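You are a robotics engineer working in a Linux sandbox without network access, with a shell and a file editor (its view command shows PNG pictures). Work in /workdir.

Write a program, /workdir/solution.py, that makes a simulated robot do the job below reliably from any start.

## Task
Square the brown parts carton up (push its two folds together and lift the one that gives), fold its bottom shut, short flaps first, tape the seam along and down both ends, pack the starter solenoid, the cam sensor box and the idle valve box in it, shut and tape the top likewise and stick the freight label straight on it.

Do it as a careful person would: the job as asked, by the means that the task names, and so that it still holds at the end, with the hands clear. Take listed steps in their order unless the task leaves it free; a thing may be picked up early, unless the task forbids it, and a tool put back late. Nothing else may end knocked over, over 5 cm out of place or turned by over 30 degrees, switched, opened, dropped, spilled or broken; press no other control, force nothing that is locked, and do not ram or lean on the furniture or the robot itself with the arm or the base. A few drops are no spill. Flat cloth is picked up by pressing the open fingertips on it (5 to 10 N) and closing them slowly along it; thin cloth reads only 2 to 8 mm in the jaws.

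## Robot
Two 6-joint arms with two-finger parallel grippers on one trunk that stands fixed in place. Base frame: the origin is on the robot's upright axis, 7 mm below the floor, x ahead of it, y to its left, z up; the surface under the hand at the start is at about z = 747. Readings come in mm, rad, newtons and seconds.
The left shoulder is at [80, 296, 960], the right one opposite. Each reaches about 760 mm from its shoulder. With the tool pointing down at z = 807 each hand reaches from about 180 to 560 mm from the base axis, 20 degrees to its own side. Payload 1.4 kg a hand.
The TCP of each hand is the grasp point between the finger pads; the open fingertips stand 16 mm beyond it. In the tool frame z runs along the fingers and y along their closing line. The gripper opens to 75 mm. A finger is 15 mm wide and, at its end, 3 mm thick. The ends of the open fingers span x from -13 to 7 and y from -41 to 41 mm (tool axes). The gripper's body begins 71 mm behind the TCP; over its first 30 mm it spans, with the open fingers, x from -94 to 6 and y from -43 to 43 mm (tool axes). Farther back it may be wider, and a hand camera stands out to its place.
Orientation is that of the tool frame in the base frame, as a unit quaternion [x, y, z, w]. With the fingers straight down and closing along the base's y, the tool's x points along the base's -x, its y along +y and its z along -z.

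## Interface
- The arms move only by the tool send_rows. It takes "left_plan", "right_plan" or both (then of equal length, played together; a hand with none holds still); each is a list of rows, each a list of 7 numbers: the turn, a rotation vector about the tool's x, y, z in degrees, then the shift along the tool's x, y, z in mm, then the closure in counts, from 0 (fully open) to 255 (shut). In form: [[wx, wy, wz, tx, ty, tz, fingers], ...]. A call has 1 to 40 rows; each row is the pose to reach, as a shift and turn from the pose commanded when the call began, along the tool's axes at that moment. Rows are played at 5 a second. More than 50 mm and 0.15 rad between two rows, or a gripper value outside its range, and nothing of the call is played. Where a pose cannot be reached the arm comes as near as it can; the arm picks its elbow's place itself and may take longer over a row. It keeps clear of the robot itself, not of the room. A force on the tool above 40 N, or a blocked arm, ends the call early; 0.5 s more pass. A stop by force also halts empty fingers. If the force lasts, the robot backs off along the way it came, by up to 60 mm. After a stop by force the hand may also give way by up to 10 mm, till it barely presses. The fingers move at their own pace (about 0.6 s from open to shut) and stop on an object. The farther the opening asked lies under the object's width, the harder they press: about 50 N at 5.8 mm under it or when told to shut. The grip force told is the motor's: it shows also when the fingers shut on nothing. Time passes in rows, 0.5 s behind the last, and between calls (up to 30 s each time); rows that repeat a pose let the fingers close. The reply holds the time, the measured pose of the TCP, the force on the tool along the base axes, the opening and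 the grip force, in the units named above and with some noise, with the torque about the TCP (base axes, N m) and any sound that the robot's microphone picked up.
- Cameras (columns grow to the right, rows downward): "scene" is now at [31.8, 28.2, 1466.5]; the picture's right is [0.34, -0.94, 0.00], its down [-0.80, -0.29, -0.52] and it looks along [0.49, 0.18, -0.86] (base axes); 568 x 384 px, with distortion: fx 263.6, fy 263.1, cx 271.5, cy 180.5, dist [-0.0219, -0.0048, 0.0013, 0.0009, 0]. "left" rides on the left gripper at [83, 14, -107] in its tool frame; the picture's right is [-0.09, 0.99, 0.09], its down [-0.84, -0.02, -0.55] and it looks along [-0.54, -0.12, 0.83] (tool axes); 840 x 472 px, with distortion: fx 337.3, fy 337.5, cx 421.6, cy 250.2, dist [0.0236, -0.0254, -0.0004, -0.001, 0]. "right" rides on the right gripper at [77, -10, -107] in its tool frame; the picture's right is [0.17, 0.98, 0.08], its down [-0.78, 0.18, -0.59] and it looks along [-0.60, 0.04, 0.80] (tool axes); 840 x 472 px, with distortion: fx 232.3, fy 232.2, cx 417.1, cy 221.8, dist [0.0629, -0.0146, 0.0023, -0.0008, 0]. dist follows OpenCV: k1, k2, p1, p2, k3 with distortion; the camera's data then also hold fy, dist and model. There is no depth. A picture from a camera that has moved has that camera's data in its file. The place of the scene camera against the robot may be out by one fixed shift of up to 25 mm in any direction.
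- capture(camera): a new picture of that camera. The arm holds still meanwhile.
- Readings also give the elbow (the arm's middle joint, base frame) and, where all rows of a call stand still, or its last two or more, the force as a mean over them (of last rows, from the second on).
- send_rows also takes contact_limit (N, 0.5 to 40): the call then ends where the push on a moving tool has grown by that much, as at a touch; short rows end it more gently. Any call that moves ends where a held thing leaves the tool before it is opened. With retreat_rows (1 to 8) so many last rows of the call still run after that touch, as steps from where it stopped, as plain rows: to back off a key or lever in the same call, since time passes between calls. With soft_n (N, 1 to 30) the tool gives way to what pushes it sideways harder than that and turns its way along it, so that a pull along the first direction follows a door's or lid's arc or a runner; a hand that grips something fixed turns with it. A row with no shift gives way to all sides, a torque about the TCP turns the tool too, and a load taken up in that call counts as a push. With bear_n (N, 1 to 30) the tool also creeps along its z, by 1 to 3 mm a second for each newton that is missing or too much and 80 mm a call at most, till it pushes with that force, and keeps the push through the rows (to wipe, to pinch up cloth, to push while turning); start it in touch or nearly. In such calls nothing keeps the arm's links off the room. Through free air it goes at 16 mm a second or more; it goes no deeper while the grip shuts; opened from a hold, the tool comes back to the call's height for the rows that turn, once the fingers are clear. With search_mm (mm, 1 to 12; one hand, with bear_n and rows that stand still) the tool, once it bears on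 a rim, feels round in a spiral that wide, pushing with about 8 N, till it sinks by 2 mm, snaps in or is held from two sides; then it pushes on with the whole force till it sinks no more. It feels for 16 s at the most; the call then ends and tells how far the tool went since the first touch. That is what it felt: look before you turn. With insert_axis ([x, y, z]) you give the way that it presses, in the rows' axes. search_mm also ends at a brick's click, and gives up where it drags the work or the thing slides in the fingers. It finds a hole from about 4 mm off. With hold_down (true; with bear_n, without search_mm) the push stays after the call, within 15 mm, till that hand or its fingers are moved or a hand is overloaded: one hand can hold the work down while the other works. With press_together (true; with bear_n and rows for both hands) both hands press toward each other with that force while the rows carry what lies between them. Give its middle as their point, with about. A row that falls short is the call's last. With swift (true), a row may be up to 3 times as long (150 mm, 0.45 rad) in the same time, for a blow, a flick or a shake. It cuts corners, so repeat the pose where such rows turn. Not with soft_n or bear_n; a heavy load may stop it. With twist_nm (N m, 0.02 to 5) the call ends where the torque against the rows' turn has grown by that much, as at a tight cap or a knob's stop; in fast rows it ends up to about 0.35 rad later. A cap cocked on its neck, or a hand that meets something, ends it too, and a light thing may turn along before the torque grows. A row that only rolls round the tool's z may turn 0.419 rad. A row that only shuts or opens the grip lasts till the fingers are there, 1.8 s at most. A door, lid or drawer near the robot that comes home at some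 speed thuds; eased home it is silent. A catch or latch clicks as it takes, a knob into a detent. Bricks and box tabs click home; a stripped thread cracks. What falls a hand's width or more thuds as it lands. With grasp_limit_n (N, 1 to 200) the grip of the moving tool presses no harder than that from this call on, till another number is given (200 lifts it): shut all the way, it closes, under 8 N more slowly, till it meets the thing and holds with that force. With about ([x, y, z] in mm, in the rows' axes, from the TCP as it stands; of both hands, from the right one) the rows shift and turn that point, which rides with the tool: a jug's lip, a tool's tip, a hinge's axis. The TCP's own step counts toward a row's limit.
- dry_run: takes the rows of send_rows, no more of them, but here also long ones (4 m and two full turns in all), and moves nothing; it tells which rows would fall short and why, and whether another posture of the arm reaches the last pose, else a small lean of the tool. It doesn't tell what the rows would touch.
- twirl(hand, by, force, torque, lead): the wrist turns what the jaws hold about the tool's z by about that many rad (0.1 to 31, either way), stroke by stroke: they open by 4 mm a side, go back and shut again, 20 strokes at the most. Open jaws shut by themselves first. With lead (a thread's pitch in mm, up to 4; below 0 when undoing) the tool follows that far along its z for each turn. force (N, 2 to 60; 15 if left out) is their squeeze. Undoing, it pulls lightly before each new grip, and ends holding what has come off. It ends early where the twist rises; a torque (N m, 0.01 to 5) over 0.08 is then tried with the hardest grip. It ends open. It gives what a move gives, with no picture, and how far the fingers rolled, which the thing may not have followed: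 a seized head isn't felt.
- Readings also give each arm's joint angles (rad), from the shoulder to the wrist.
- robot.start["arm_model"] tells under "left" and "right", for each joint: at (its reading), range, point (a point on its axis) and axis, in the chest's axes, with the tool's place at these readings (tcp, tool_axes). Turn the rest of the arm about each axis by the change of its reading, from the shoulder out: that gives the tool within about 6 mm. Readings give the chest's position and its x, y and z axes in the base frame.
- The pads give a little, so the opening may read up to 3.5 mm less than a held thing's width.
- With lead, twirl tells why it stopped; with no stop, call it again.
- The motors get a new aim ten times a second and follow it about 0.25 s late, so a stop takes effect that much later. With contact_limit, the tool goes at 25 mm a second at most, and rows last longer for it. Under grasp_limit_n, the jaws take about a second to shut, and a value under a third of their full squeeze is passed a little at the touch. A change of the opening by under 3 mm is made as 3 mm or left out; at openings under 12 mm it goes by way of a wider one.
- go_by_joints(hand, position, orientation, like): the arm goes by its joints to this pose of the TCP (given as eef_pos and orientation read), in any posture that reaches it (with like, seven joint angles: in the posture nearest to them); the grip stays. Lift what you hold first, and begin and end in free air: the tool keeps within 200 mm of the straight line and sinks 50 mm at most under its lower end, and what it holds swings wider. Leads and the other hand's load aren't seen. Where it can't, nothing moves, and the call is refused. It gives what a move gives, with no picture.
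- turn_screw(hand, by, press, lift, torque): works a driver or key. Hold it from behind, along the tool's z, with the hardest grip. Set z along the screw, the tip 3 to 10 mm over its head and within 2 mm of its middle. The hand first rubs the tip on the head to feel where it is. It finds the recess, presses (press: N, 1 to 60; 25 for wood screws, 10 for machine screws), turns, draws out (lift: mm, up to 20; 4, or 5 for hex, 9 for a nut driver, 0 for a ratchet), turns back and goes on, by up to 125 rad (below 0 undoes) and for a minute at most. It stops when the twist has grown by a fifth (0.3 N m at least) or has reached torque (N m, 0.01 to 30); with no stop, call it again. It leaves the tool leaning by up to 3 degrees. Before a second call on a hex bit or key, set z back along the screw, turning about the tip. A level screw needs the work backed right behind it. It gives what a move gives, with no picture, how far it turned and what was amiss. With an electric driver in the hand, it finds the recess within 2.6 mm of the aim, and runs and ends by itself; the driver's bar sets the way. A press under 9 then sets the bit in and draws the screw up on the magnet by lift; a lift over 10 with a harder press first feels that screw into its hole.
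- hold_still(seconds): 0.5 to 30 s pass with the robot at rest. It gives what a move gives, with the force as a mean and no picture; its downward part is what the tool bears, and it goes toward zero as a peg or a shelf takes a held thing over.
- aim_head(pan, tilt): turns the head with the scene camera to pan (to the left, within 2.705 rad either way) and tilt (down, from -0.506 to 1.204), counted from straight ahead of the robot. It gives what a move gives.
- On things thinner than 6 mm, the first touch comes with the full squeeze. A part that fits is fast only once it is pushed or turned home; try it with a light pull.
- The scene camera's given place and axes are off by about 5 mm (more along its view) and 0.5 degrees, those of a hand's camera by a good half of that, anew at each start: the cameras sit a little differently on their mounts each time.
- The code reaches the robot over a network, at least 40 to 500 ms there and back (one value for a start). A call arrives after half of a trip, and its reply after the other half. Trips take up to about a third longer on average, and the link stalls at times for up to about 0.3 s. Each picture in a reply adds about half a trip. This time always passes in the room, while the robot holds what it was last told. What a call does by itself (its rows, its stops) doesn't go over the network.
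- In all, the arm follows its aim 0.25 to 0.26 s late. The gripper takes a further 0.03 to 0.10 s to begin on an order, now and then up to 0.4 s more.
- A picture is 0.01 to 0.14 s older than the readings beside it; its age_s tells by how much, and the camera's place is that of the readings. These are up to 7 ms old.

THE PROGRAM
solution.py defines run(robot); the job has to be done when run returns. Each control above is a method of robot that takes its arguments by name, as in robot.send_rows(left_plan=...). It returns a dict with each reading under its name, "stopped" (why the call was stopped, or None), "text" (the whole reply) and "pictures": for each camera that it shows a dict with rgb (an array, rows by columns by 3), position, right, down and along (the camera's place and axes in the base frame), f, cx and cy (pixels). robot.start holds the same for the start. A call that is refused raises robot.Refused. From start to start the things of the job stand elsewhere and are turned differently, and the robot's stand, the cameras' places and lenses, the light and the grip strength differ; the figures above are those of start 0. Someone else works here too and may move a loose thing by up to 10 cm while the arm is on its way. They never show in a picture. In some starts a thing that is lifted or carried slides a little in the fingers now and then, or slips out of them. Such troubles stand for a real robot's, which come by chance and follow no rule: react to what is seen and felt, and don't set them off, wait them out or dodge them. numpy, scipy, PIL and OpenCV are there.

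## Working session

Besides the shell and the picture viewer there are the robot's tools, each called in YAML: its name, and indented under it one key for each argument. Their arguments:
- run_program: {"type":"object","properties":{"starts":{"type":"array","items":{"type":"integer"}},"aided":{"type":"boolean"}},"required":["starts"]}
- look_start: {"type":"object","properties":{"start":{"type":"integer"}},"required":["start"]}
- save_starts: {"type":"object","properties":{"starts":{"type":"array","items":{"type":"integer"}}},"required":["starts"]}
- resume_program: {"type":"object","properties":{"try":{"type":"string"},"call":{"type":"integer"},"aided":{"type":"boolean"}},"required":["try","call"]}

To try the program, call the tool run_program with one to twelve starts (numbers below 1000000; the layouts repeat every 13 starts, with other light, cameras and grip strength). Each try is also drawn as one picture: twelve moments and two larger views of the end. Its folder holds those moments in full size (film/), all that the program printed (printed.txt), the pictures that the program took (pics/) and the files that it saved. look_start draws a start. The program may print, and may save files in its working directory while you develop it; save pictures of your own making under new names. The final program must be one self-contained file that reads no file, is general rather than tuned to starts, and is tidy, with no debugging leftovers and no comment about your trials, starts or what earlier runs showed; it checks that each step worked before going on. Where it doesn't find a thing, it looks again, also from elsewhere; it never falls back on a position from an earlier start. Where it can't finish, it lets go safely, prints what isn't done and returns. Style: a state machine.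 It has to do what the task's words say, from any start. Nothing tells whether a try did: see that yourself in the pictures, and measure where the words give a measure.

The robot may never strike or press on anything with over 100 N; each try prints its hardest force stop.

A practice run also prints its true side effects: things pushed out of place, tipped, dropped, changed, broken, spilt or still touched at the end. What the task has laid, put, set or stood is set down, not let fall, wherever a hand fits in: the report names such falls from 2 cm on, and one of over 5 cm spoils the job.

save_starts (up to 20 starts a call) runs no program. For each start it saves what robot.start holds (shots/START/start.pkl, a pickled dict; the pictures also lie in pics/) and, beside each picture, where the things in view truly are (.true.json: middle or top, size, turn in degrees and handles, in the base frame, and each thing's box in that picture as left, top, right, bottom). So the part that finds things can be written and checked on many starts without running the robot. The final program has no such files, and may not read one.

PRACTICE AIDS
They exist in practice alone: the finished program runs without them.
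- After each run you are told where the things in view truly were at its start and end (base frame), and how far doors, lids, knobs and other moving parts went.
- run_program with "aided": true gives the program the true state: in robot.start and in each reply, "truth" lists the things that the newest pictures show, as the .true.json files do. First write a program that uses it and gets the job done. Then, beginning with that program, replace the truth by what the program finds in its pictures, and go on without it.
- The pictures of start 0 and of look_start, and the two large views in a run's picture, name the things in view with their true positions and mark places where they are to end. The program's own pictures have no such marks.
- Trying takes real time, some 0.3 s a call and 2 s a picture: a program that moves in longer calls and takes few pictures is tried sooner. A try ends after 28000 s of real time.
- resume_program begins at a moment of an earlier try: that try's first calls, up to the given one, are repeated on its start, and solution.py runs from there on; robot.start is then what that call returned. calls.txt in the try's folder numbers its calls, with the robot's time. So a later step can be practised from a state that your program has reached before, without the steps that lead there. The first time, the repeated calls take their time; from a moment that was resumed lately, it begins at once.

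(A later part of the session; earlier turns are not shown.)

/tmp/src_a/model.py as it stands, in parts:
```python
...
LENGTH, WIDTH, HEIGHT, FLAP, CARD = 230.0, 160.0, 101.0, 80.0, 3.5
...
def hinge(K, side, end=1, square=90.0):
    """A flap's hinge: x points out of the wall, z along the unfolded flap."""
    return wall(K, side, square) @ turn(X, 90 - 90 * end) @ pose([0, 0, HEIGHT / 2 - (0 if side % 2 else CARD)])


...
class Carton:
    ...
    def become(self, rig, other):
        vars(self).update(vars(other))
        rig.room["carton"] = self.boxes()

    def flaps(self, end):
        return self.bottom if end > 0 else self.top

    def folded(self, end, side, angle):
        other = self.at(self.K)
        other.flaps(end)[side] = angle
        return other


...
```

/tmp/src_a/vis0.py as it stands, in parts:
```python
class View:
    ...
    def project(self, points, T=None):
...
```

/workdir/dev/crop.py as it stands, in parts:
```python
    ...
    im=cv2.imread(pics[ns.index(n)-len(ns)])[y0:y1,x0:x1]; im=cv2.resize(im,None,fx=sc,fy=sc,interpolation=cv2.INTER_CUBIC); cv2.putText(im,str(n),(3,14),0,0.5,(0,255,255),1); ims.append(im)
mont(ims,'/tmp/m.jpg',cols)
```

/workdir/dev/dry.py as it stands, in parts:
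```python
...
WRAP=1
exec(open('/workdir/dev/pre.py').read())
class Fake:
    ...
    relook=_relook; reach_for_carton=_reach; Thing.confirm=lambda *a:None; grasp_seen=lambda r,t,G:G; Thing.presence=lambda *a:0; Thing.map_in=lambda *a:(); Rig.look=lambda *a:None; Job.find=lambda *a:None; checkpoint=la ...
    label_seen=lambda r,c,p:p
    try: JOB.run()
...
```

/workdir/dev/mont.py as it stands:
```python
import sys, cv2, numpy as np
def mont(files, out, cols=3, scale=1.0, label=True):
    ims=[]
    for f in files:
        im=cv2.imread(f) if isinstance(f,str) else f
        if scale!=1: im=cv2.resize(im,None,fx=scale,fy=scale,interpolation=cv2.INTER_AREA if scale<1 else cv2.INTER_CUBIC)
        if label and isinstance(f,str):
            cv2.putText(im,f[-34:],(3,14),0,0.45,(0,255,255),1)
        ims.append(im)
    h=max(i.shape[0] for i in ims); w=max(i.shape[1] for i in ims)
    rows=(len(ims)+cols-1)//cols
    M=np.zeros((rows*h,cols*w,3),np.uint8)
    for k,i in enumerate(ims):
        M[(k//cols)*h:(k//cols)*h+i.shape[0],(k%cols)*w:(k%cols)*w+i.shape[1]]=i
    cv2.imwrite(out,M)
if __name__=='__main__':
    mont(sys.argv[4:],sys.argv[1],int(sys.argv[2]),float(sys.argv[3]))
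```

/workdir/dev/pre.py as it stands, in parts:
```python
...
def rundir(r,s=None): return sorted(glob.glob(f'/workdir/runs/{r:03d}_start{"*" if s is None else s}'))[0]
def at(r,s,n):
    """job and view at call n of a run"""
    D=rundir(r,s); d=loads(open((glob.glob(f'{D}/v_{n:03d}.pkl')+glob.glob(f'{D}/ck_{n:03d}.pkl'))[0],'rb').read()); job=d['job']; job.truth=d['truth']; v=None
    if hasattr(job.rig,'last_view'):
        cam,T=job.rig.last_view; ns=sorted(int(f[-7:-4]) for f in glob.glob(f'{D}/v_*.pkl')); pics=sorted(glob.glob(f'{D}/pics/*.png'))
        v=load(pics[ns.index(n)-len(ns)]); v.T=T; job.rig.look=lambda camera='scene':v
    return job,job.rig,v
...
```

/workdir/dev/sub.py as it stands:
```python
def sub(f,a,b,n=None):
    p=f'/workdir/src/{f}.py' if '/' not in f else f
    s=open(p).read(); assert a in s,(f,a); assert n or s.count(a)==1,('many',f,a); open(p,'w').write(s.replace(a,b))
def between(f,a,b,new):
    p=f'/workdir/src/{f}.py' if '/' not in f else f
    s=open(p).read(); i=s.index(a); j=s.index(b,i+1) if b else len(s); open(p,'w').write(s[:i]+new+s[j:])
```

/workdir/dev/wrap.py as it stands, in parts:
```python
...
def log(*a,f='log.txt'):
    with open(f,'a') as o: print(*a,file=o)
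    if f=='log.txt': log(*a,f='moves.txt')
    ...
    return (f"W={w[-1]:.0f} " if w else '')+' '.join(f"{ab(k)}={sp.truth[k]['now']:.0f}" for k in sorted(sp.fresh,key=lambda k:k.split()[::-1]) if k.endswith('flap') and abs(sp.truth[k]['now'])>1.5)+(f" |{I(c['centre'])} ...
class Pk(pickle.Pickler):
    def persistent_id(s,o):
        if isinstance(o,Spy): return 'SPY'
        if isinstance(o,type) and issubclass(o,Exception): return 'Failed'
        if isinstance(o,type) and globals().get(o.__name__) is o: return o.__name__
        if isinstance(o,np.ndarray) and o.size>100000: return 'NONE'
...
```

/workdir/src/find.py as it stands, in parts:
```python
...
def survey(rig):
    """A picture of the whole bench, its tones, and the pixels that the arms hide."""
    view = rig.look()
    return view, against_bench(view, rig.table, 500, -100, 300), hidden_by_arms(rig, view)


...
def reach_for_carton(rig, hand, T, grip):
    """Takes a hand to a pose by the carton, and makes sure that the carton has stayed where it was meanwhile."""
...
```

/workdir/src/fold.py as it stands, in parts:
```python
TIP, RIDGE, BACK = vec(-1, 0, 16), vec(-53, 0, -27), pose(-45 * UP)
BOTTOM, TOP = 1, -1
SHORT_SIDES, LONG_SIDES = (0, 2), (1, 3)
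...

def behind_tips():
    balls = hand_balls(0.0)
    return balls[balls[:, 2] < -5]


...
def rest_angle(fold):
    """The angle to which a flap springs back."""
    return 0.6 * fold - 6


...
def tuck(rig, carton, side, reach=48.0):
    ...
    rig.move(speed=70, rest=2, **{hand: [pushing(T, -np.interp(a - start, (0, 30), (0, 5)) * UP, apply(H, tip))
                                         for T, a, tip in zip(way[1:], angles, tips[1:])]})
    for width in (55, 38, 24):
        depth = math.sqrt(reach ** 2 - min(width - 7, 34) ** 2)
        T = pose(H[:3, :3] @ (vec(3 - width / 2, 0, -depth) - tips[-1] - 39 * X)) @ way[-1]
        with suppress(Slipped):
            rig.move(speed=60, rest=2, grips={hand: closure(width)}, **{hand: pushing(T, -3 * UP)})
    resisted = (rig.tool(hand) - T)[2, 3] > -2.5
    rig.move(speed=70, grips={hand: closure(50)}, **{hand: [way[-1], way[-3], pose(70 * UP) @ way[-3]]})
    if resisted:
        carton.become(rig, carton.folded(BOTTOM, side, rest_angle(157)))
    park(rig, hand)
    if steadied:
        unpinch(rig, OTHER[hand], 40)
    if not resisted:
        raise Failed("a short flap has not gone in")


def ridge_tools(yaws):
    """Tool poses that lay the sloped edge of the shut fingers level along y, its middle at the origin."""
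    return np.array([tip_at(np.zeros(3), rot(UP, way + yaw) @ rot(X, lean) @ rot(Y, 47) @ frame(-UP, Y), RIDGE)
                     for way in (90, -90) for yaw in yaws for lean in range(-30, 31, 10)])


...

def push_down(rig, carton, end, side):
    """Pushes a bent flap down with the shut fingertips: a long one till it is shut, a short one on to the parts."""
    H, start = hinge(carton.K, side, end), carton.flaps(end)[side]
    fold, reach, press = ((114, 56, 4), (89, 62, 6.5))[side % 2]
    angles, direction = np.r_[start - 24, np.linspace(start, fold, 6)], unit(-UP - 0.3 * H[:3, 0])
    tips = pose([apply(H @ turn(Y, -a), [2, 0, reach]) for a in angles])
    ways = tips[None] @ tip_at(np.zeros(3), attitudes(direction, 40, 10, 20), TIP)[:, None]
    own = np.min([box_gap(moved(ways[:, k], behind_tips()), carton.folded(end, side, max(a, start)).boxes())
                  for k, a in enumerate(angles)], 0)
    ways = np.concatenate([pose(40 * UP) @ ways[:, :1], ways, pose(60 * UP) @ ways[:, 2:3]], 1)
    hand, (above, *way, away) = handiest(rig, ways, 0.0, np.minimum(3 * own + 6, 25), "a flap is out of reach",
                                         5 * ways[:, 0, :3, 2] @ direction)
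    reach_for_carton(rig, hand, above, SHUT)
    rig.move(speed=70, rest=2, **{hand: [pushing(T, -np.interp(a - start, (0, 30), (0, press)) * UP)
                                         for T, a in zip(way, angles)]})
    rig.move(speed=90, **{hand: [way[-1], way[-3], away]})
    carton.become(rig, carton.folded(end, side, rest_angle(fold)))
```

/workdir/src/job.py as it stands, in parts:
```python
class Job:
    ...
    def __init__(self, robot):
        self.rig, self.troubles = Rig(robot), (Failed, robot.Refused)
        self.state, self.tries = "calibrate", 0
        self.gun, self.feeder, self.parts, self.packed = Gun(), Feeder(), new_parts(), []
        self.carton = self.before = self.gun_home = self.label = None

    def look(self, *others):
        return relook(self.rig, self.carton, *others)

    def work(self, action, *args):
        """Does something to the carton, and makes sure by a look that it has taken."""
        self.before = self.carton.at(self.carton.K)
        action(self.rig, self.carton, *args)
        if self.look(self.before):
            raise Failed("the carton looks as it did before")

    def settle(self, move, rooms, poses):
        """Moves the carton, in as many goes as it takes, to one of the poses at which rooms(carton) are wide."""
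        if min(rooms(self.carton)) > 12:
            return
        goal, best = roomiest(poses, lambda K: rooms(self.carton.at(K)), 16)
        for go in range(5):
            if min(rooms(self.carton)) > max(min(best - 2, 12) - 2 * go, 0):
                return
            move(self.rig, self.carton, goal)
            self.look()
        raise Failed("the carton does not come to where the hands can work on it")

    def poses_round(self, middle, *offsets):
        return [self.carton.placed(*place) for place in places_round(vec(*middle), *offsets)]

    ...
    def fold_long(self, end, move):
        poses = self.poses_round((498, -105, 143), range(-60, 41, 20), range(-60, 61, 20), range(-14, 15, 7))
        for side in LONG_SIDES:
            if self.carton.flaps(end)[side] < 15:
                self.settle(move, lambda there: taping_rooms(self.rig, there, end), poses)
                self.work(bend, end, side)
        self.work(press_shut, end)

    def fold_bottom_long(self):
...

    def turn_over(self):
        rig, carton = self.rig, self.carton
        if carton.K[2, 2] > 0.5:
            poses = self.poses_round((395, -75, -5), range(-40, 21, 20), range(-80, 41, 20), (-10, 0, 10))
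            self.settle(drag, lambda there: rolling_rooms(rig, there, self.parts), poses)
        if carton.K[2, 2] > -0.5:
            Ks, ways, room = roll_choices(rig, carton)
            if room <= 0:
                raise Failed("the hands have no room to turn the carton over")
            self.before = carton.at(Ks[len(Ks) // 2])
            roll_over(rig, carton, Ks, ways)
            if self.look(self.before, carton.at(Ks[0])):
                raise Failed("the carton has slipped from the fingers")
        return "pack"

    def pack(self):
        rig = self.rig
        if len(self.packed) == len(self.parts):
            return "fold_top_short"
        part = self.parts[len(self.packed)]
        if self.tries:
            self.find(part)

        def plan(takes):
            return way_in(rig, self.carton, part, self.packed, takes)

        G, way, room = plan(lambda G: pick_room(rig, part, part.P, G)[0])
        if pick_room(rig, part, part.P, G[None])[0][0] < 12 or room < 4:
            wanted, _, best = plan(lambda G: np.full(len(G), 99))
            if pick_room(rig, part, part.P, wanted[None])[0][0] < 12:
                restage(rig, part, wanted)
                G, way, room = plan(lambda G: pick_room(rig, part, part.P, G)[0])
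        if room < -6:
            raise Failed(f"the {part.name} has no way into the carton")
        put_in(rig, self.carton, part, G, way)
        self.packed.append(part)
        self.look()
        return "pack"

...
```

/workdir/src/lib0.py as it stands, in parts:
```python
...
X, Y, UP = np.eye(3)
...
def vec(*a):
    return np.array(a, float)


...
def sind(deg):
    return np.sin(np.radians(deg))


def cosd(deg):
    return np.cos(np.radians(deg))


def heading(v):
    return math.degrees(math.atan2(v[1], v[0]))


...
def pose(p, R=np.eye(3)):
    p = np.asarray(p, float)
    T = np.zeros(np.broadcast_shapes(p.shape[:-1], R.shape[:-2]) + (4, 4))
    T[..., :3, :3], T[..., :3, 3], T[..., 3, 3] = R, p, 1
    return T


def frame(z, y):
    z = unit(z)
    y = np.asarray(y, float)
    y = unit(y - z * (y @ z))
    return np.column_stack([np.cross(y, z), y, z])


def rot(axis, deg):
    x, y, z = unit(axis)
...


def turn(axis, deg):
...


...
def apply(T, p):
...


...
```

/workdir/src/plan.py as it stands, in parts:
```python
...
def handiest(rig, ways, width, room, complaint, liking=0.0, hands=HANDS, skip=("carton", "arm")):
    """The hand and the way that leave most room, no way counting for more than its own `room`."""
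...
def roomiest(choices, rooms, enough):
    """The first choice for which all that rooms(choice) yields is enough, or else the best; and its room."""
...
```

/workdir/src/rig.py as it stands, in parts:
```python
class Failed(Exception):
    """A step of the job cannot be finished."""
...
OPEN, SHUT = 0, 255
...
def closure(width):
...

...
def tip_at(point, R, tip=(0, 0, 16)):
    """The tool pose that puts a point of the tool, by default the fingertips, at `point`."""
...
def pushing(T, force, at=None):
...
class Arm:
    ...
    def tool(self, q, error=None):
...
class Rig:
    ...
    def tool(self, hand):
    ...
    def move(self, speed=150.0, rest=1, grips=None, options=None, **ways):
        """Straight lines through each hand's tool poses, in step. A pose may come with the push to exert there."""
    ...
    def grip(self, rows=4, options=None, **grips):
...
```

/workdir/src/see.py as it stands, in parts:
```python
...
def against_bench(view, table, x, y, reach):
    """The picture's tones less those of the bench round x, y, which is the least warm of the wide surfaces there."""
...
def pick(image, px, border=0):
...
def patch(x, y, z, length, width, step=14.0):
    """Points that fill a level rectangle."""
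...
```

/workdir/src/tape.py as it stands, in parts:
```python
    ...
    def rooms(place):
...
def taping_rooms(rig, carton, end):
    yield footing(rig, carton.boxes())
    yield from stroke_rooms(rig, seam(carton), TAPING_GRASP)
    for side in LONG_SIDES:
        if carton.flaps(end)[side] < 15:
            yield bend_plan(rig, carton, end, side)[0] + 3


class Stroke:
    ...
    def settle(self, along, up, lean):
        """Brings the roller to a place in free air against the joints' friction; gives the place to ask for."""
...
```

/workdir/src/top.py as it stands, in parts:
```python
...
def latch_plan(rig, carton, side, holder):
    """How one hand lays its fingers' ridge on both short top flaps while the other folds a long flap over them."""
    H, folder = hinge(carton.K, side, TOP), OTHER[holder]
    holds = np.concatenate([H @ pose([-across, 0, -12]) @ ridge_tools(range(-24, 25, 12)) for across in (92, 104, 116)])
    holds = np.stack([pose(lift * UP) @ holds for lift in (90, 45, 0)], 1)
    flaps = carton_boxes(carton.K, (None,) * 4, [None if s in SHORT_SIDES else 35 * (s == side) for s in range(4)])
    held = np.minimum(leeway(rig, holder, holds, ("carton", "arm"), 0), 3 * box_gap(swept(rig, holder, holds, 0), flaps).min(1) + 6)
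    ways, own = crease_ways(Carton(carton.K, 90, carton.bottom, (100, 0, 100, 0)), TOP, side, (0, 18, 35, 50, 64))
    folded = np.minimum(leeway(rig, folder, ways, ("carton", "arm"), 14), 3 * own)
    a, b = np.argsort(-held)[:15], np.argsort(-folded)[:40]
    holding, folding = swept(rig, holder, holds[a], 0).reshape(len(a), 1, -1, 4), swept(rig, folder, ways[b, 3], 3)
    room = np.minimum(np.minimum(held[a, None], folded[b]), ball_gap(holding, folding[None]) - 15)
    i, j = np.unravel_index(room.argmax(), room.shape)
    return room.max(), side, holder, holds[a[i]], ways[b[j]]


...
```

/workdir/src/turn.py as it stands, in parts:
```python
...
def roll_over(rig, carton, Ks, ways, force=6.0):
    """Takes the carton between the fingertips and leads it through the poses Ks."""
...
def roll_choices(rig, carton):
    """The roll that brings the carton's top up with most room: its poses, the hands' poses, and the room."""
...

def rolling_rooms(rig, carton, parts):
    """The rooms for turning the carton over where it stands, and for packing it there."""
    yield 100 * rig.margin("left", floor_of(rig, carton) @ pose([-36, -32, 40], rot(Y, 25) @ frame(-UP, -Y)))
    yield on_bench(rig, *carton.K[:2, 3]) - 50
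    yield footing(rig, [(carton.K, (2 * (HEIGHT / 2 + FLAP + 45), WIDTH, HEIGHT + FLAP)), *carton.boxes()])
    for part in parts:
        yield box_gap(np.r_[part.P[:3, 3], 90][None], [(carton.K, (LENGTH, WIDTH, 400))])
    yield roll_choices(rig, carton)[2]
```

```bash
cd /workdir && cat > /tmp/e.py <<'EOF'
exec(open('/workdir/dev/sub.py').read())
between('fold','def ridge_tools(yaws):','def push_down(','''def ridge_tools(yaws, point=RIDGE):
    """Tool poses that lay the sloped edge of the shut fingers level along these headings, a point of it at the origin."""
    return np.array([tip_at(np.zeros(3), rot(UP, yaw) @ rot(X, lean) @ rot(Y, 47) @ frame(-UP, Y), point)
                     for yaw in yaws for lean in range(-30, 31, 10)])


def press_shut(rig, carton, end, side):
    """Lays the fingers' edge on the edge of a bent long flap and presses it shut, which leaves it half shut."""
    H, start = hinge(carton.K, side, end), carton.flaps(end)[side]
    angles = np.linspace(start, 90, 5)
    edges = np.array([apply(turn(Y, -a), [2, 0, FLAP]) for a in angles])
    edges = np.vstack([edges[0] + 30 * UP, edges, edges[1] + 45 * UP])
    yaws = np.arange(-48, 49, 12)
    tools = np.concatenate([pose(along * Y) @ ridge_tools([yaw], on_ridge(24 / cosd(yaw))) for along in range(-60, 61, 20) for yaw in yaws])
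    hand, (above, *way, away) = handiest(rig, H @ pose(edges)[None] @ tools[:, None], 0.0, 22, "a long flap is out of reach",
                                         -0.05 * np.abs(tools[:, 1, 3]) - 12 * np.abs(tools[:, 1, 2]))
    reach_for_carton(rig, hand, above, SHUT)
    rig.move(speed=70, rest=2, **{hand: [pushing(T, -press * UP, apply(H, edge)) for T, edge, press in zip(way, edges[1:], (1, 4, 6.5, 8, 9))]})
    shut = (rig.tool(hand) - way[-1])[2, 3] < 22
    rig.move(speed=90, **{hand: [way[-1], way[2], away]})
    if not shut:
        raise Failed("a long flap does not shut")
    carton.become(rig, carton.folded(end, side, rest_angle(89)))


''')
sub('fold','''TIP, RIDGE, BACK = vec(-1, 0, 16), vec(-53, 0, -27), pose(-45 * UP)''','''TIP, RIDGE, BACK = vec(-1, 0, 16), vec(-53, 0, -27), pose(-45 * UP)''')
sub('fold','''def behind_tips():''','''def on_ridge(distance):
    """The point of the fingers' sloped edge that far from their tips."""
    return vec(-7, 0, 16) - distance * vec(sind(47), 0, cosd(47))


def behind_tips():''')
sub('fold','''    rig.move(speed=70, grips={hand: closure(50)}, **{hand: [way[-1], way[-3], pose(70 * UP) @ way[-3]]})
''','''    rig.grip(rows=2, **{hand: closure(62)})
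    rig.move(speed=70, grips={hand: OPEN}, **{hand: [way[-1], way[-3], pose(70 * UP) @ way[-3]]})
''')
sub('top','ridge_tools(range(-24, 25, 12))','ridge_tools([way + yaw for way in (90, -90) for yaw in range(-24, 25, 12)])\n                           ')
sub('job','''        self.work(press_shut, end)
''','''        for side in LONG_SIDES:
            self.work(press_shut, end, side)
''')
between('job','''        if min(rooms(self.carton)) > 12:''','''            move(self.rig, self.carton, goal)''','''        for go in range(6):
            room = min(rooms(self.carton))
            if room > 12:
                return
            goal, best = roomiest(poses, lambda K: rooms(self.carton.at(K)), 16)
            if room > max(min(best - 2, 12) - 2 * go, 0):
                return
''')
EOF
python3 /tmp/e.py; cat > /tmp/t.py <<'EOF'
exec(open('/workdir/dev/pre.py').read())
print(ridge_tools([0],on_ridge(24))[3].round(2)); print(apply(ridge_tools([0],on_ridge(24))[3],np.array([on_ridge(0),on_ridge(63),RIDGE])))
print(ridge_tools([90])[3].round(2))
ims=[]
for r,s,ns in ((83,4,(236,246,265)),(83,3,None),(81,0,None)):
    if ns is None:
        L=open(rundir(r,s)+'/log.txt').read().split('\n'); i=[k for k,l in enumerate(L) if ' roll_over' in l][-1]
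        ns=[int(L[i].split()[0]),int([l for l in L[i:] if ' seen' in l][0].split()[0])]
    for n in ns:
        job,rig,v=at(r,s,n); c=job.carton
        sh=against_bench(v,rig.table,500,-100,300)
        pts=apply(pose([*c.K[:2,3],rig.table+181],rot(UP,heading(c.K[:3,0]))),patch(0,0,0,190,120,8))
        b=pick(sh,v.project(pts)[None])[0,:,2]; print(r,s,n,np.percentile(b,[5,25,50,75,95]).round(2).tolist())
        px=v.project(pts).mean(0).astype(int); ims.append(cv2.resize(v.rgb[px[1]-90:px[1]+90,px[0]-80:px[0]+80,::-1],None,fx=1.2,fy=1.2))
mont(ims,'/tmp/m.jpg',7)
EOF
python3 /tmp/t.py
```

```text
[[ -0.7   0.   -0.7 -17. ]
 [  0.    1.    0.    0. ]
 [  0.7   0.   -0.7  17.7]
 [  0.    0.    0.    1. ]]
[[-23.9   0.    1.7]
 [ 38.9   0.   -2.7]
 [ 38.9   0.   -2.6]]
[[ -0.   -1.   -0.   -0. ]
 [ -0.7   0.   -0.7 -55.9]
 [  0.7   0.   -0.7  20.4]
 [  0.    0.    0.    1. ]]
83 4 236 [-0.05, -0.03, 0.01, 0.1, 0.19]
83 4 246 [-2.02, -1.45, -1.16, -0.98, -0.34]
83 4 265 [-1.99, -1.47, -1.23, -1.01, -0.33]
83 3 234 [0.2, 0.22, 0.26, 0.34, 0.43]
83 3 244 [-1.69, -1.28, -0.96, -0.78, -0.29]
81 0 272 [-1.03, 0.05, 0.11, 0.15, 0.23]
81 0 282 [-1.85, -1.43, -1.17, -0.88, -0.59]
```

View /tmp/m.jpg

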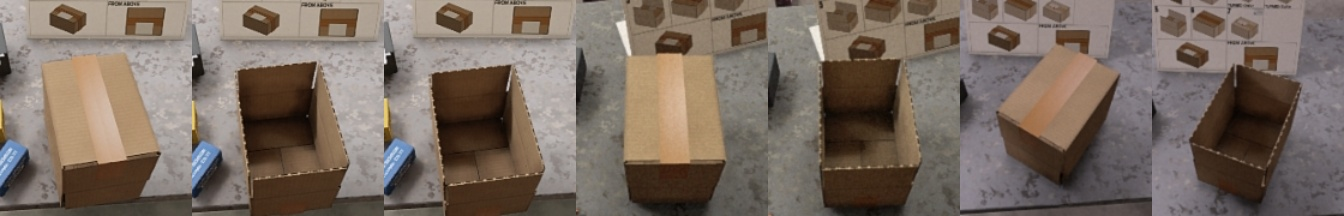

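```bash
cd /workdir && cat > /tmp/e.py <<'EOF'
exec(open('/workdir/dev/sub.py').read())
between('fold','def on_ridge(distance):','def behind_tips():','')
between('fold','def ridge_tools(yaws','def press_shut(','''def ridge_tools(yaws, point=RIDGE, pitch=47):
    """Tool poses that lay the sloped edge of the shut fingers about level along these headings, a point of it at the origin."""
    return np.array([tip_at(np.zeros(3), rot(UP, yaw) @ rot(X, lean) @ rot(Y, pitch) @ frame(-UP, Y), point)
                     for yaw in yaws for lean in range(-30, 31, 10)])


''')
sub('fold','''    yaws = np.arange(-48, 49, 12)
    tools = np.concatenate([pose(along * Y) @ ridge_tools([yaw], on_ridge(24 / cosd(yaw))) for along in range(-60, 61, 20) for yaw in yaws])
''','''    tools = np.concatenate([pose(along * Y) @ ridge_tools([yaw], vec(-5, 0, 16) - vec(16, 0, 17) / cosd(yaw), 34)
                            for along in range(-60, 61, 20) for yaw in range(-48, 49, 12)])
''')
sub('turn','def rolling_rooms(','''def upper_brightness(rig, carton):
    view, shades, _ = survey(rig)
    face = pose([*carton.K[:2, 3], rig.table + HEIGHT + FLAP], rot(UP, heading(carton.K[:3, 0])))
    return np.median(pick(shades, view.project(apply(face, patch(0, 0, 0, 190, 120)))[None])[..., 2])


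def rolling_rooms(''')
between('job','    def turn_over(self):','    def pack(self):','''    def stands_open(self):
        """The carton's outline is the same both ways up, but its inside is much darker than its taped bottom."""
        rig, carton = self.rig, self.carton
        if abs(carton.K[2, 2]) < 0.5:
            return False
        brightness = upper_brightness(rig, carton)
        self.bottom_brightness = max(self.bottom_brightness, brightness)
        if (brightness < self.bottom_brightness - 0.5) != (carton.K[2, 2] < 0):
            carton.become(rig, carton.at(carton.K @ pose(-FLAP * UP) @ turn(Y, 180)))
        return carton.K[2, 2] < 0

    def turn_over(self):
        rig, carton = self.rig, self.carton
        if self.stands_open():
            return "pack"
        if carton.K[2, 2] > 0.5:
            poses = self.poses_round((395, -75, -5), range(-40, 21, 20), range(-80, 41, 20), (-10, 0, 10))
            self.settle(drag, lambda there: rolling_rooms(rig, there, self.parts), poses)
        Ks, ways, room = roll_choices(rig, carton)
        if room <= 0:
            raise Failed("the hands have no room to turn the carton over")
        self.before = carton.at(Ks[len(Ks) // 2 * (carton.K[2, 2] > 0.5)])
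        roll_over(rig, carton, Ks, ways)
        self.look(self.before)
        if not self.stands_open():
            raise Failed("the carton has slipped from the fingers")
        return "pack"

''')
sub('job','''self.gun_home = self.label = None
''','''self.gun_home = self.label = None
        self.bottom_brightness = -np.inf
''')
between('fold','def push_down(','    angles, direction =','''def push_down(rig, carton, end, side, fold=114, reach=56, press=4):
    """Pushes a bent short flap down on to the parts with the shut fingertips."""
    H, start = hinge(carton.K, side, end), carton.flaps(end)[side]
''')
EOF
python3 /tmp/e.py; sed -i 's/^    label_seen=lambda r,c,p:p/    label_seen=lambda r,c,p:p; upper_brightness=lambda r,c:c.K[2,2]/' dev/dry.py; (python3 dev/dry.py 1 3 & python3 dev/dry.py 2 8; wait); grep -h "press_shut<" /tmp/dry3/moves.txt | grep -v travel
```

```text
The carton is packed, taped and labelled.
2 done 341 981.4 s
## arms 18 send_rows<f<down_the_near_end<tape<tape
## arms 16 send_rows<f<down_the_near_end<tape<tape
8 turn_over 150 402.0 s
The carton is packed, taped and labelled.
1 done 341 972.6 s
## near idle valve box left 0 send_rows<f<travel<park<square_up
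## arms 18 send_rows<f<down_the_near_end<tape<tape
## arms 17 send_rows<f<down_the_near_end<tape<tape
The carton is packed, taped and labelled.
3 done 323 933.6 s
## arms 19 send_rows<f<down_the_near_end<tape<tape
  109 press_shut<fold_long r[488 -95 943] d[0 0 0] r[0 0 0] F[0 0 0] o0.0 rip snap
  110 press_shut<fold_long r[476 -112 1040] d[0 0 0] r[0 0 0] F[0 0 0] o0.0 rip snap
  113 press_shut<fold_long l[451 -106 944] d[0 0 0] r[0 0 0] F[0 0 0] o0.0 rip snap
  114 press_shut<fold_long l[463 -89 1041] d[0 0 0] r[0 0 0] F[0 0 0] o0.0 rip snap
  258 press_shut<fold_long r[489 -137 865] d[0 0 0] r[0 0 0] F[0 0 0] o0.0 rip snap
  259 press_shut<fold_long r[473 -154 965] d[0 0 0] r[0 0 0] F[0 0 0] o0.0 rip snap
  262 press_shut<fold_long l[451 -142 866] d[0 0 0] r[0 0 0] F[0 0 0] o0.0 rip snap
  263 press_shut<fold_long l[467 -126 965] d[0 0 0] r[0 0 0] F[0 0 0] o0.0 rip snapTraceback (most recent call last):
  File "/workdir/dev/dry.py", line 41, in <module>
    try: JOB.run()
         ~~~~~~~^^
  File "/workdir/src/job.py", line 266, in run
    if not self.step():
           ~~~~~~~~~^^
  File "/workdir/dev/wrap.py", line 42, in <lambda>
    g=lambda *a,**k:w(f,*a,**k)
                    ~^^^^^^^^^^
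  File "/workdir/dev/wrap.py", line 68, in _
    log('==',SPY.n,job.state,job.tries,round(job.rig.reading['clock']),'s cpu',round(time.process_time())); checkpoint(job); return f(job)
                                                                                                                                    ~^^^^^
  File "/workdir/src/job.py", line 258, in step
    self.state, self.tries, self.before = getattr(self, self.state)(), 0, None
                                          ~~~~~~~~~~~~~~~~~~~~~~~~~^^
  File "/workdir/src/job.py", line 153, in turn_over
    if self.stands_open():
       ~~~~~~~~~~~~~~~~^^
  File "/workdir/src/job.py", line 146, in stands_open
    self.bottom_brightness = max(self.bottom_brightness, brightness)
                                 ^^^^^^^^^^^^^^^^^^^^^^
AttributeError: 'Job' object has no attribute 'bottom_brightness'
```

```bash
cd /workdir && sed -i 's/^class Pk(pickle.Pickler):/Job.bottom_brightness=-np.inf\nclass Pk(pickle.Pickler):/' dev/wrap.py && ./mk TRIES=3 UNTIL=done
```

```text
(no output)
```

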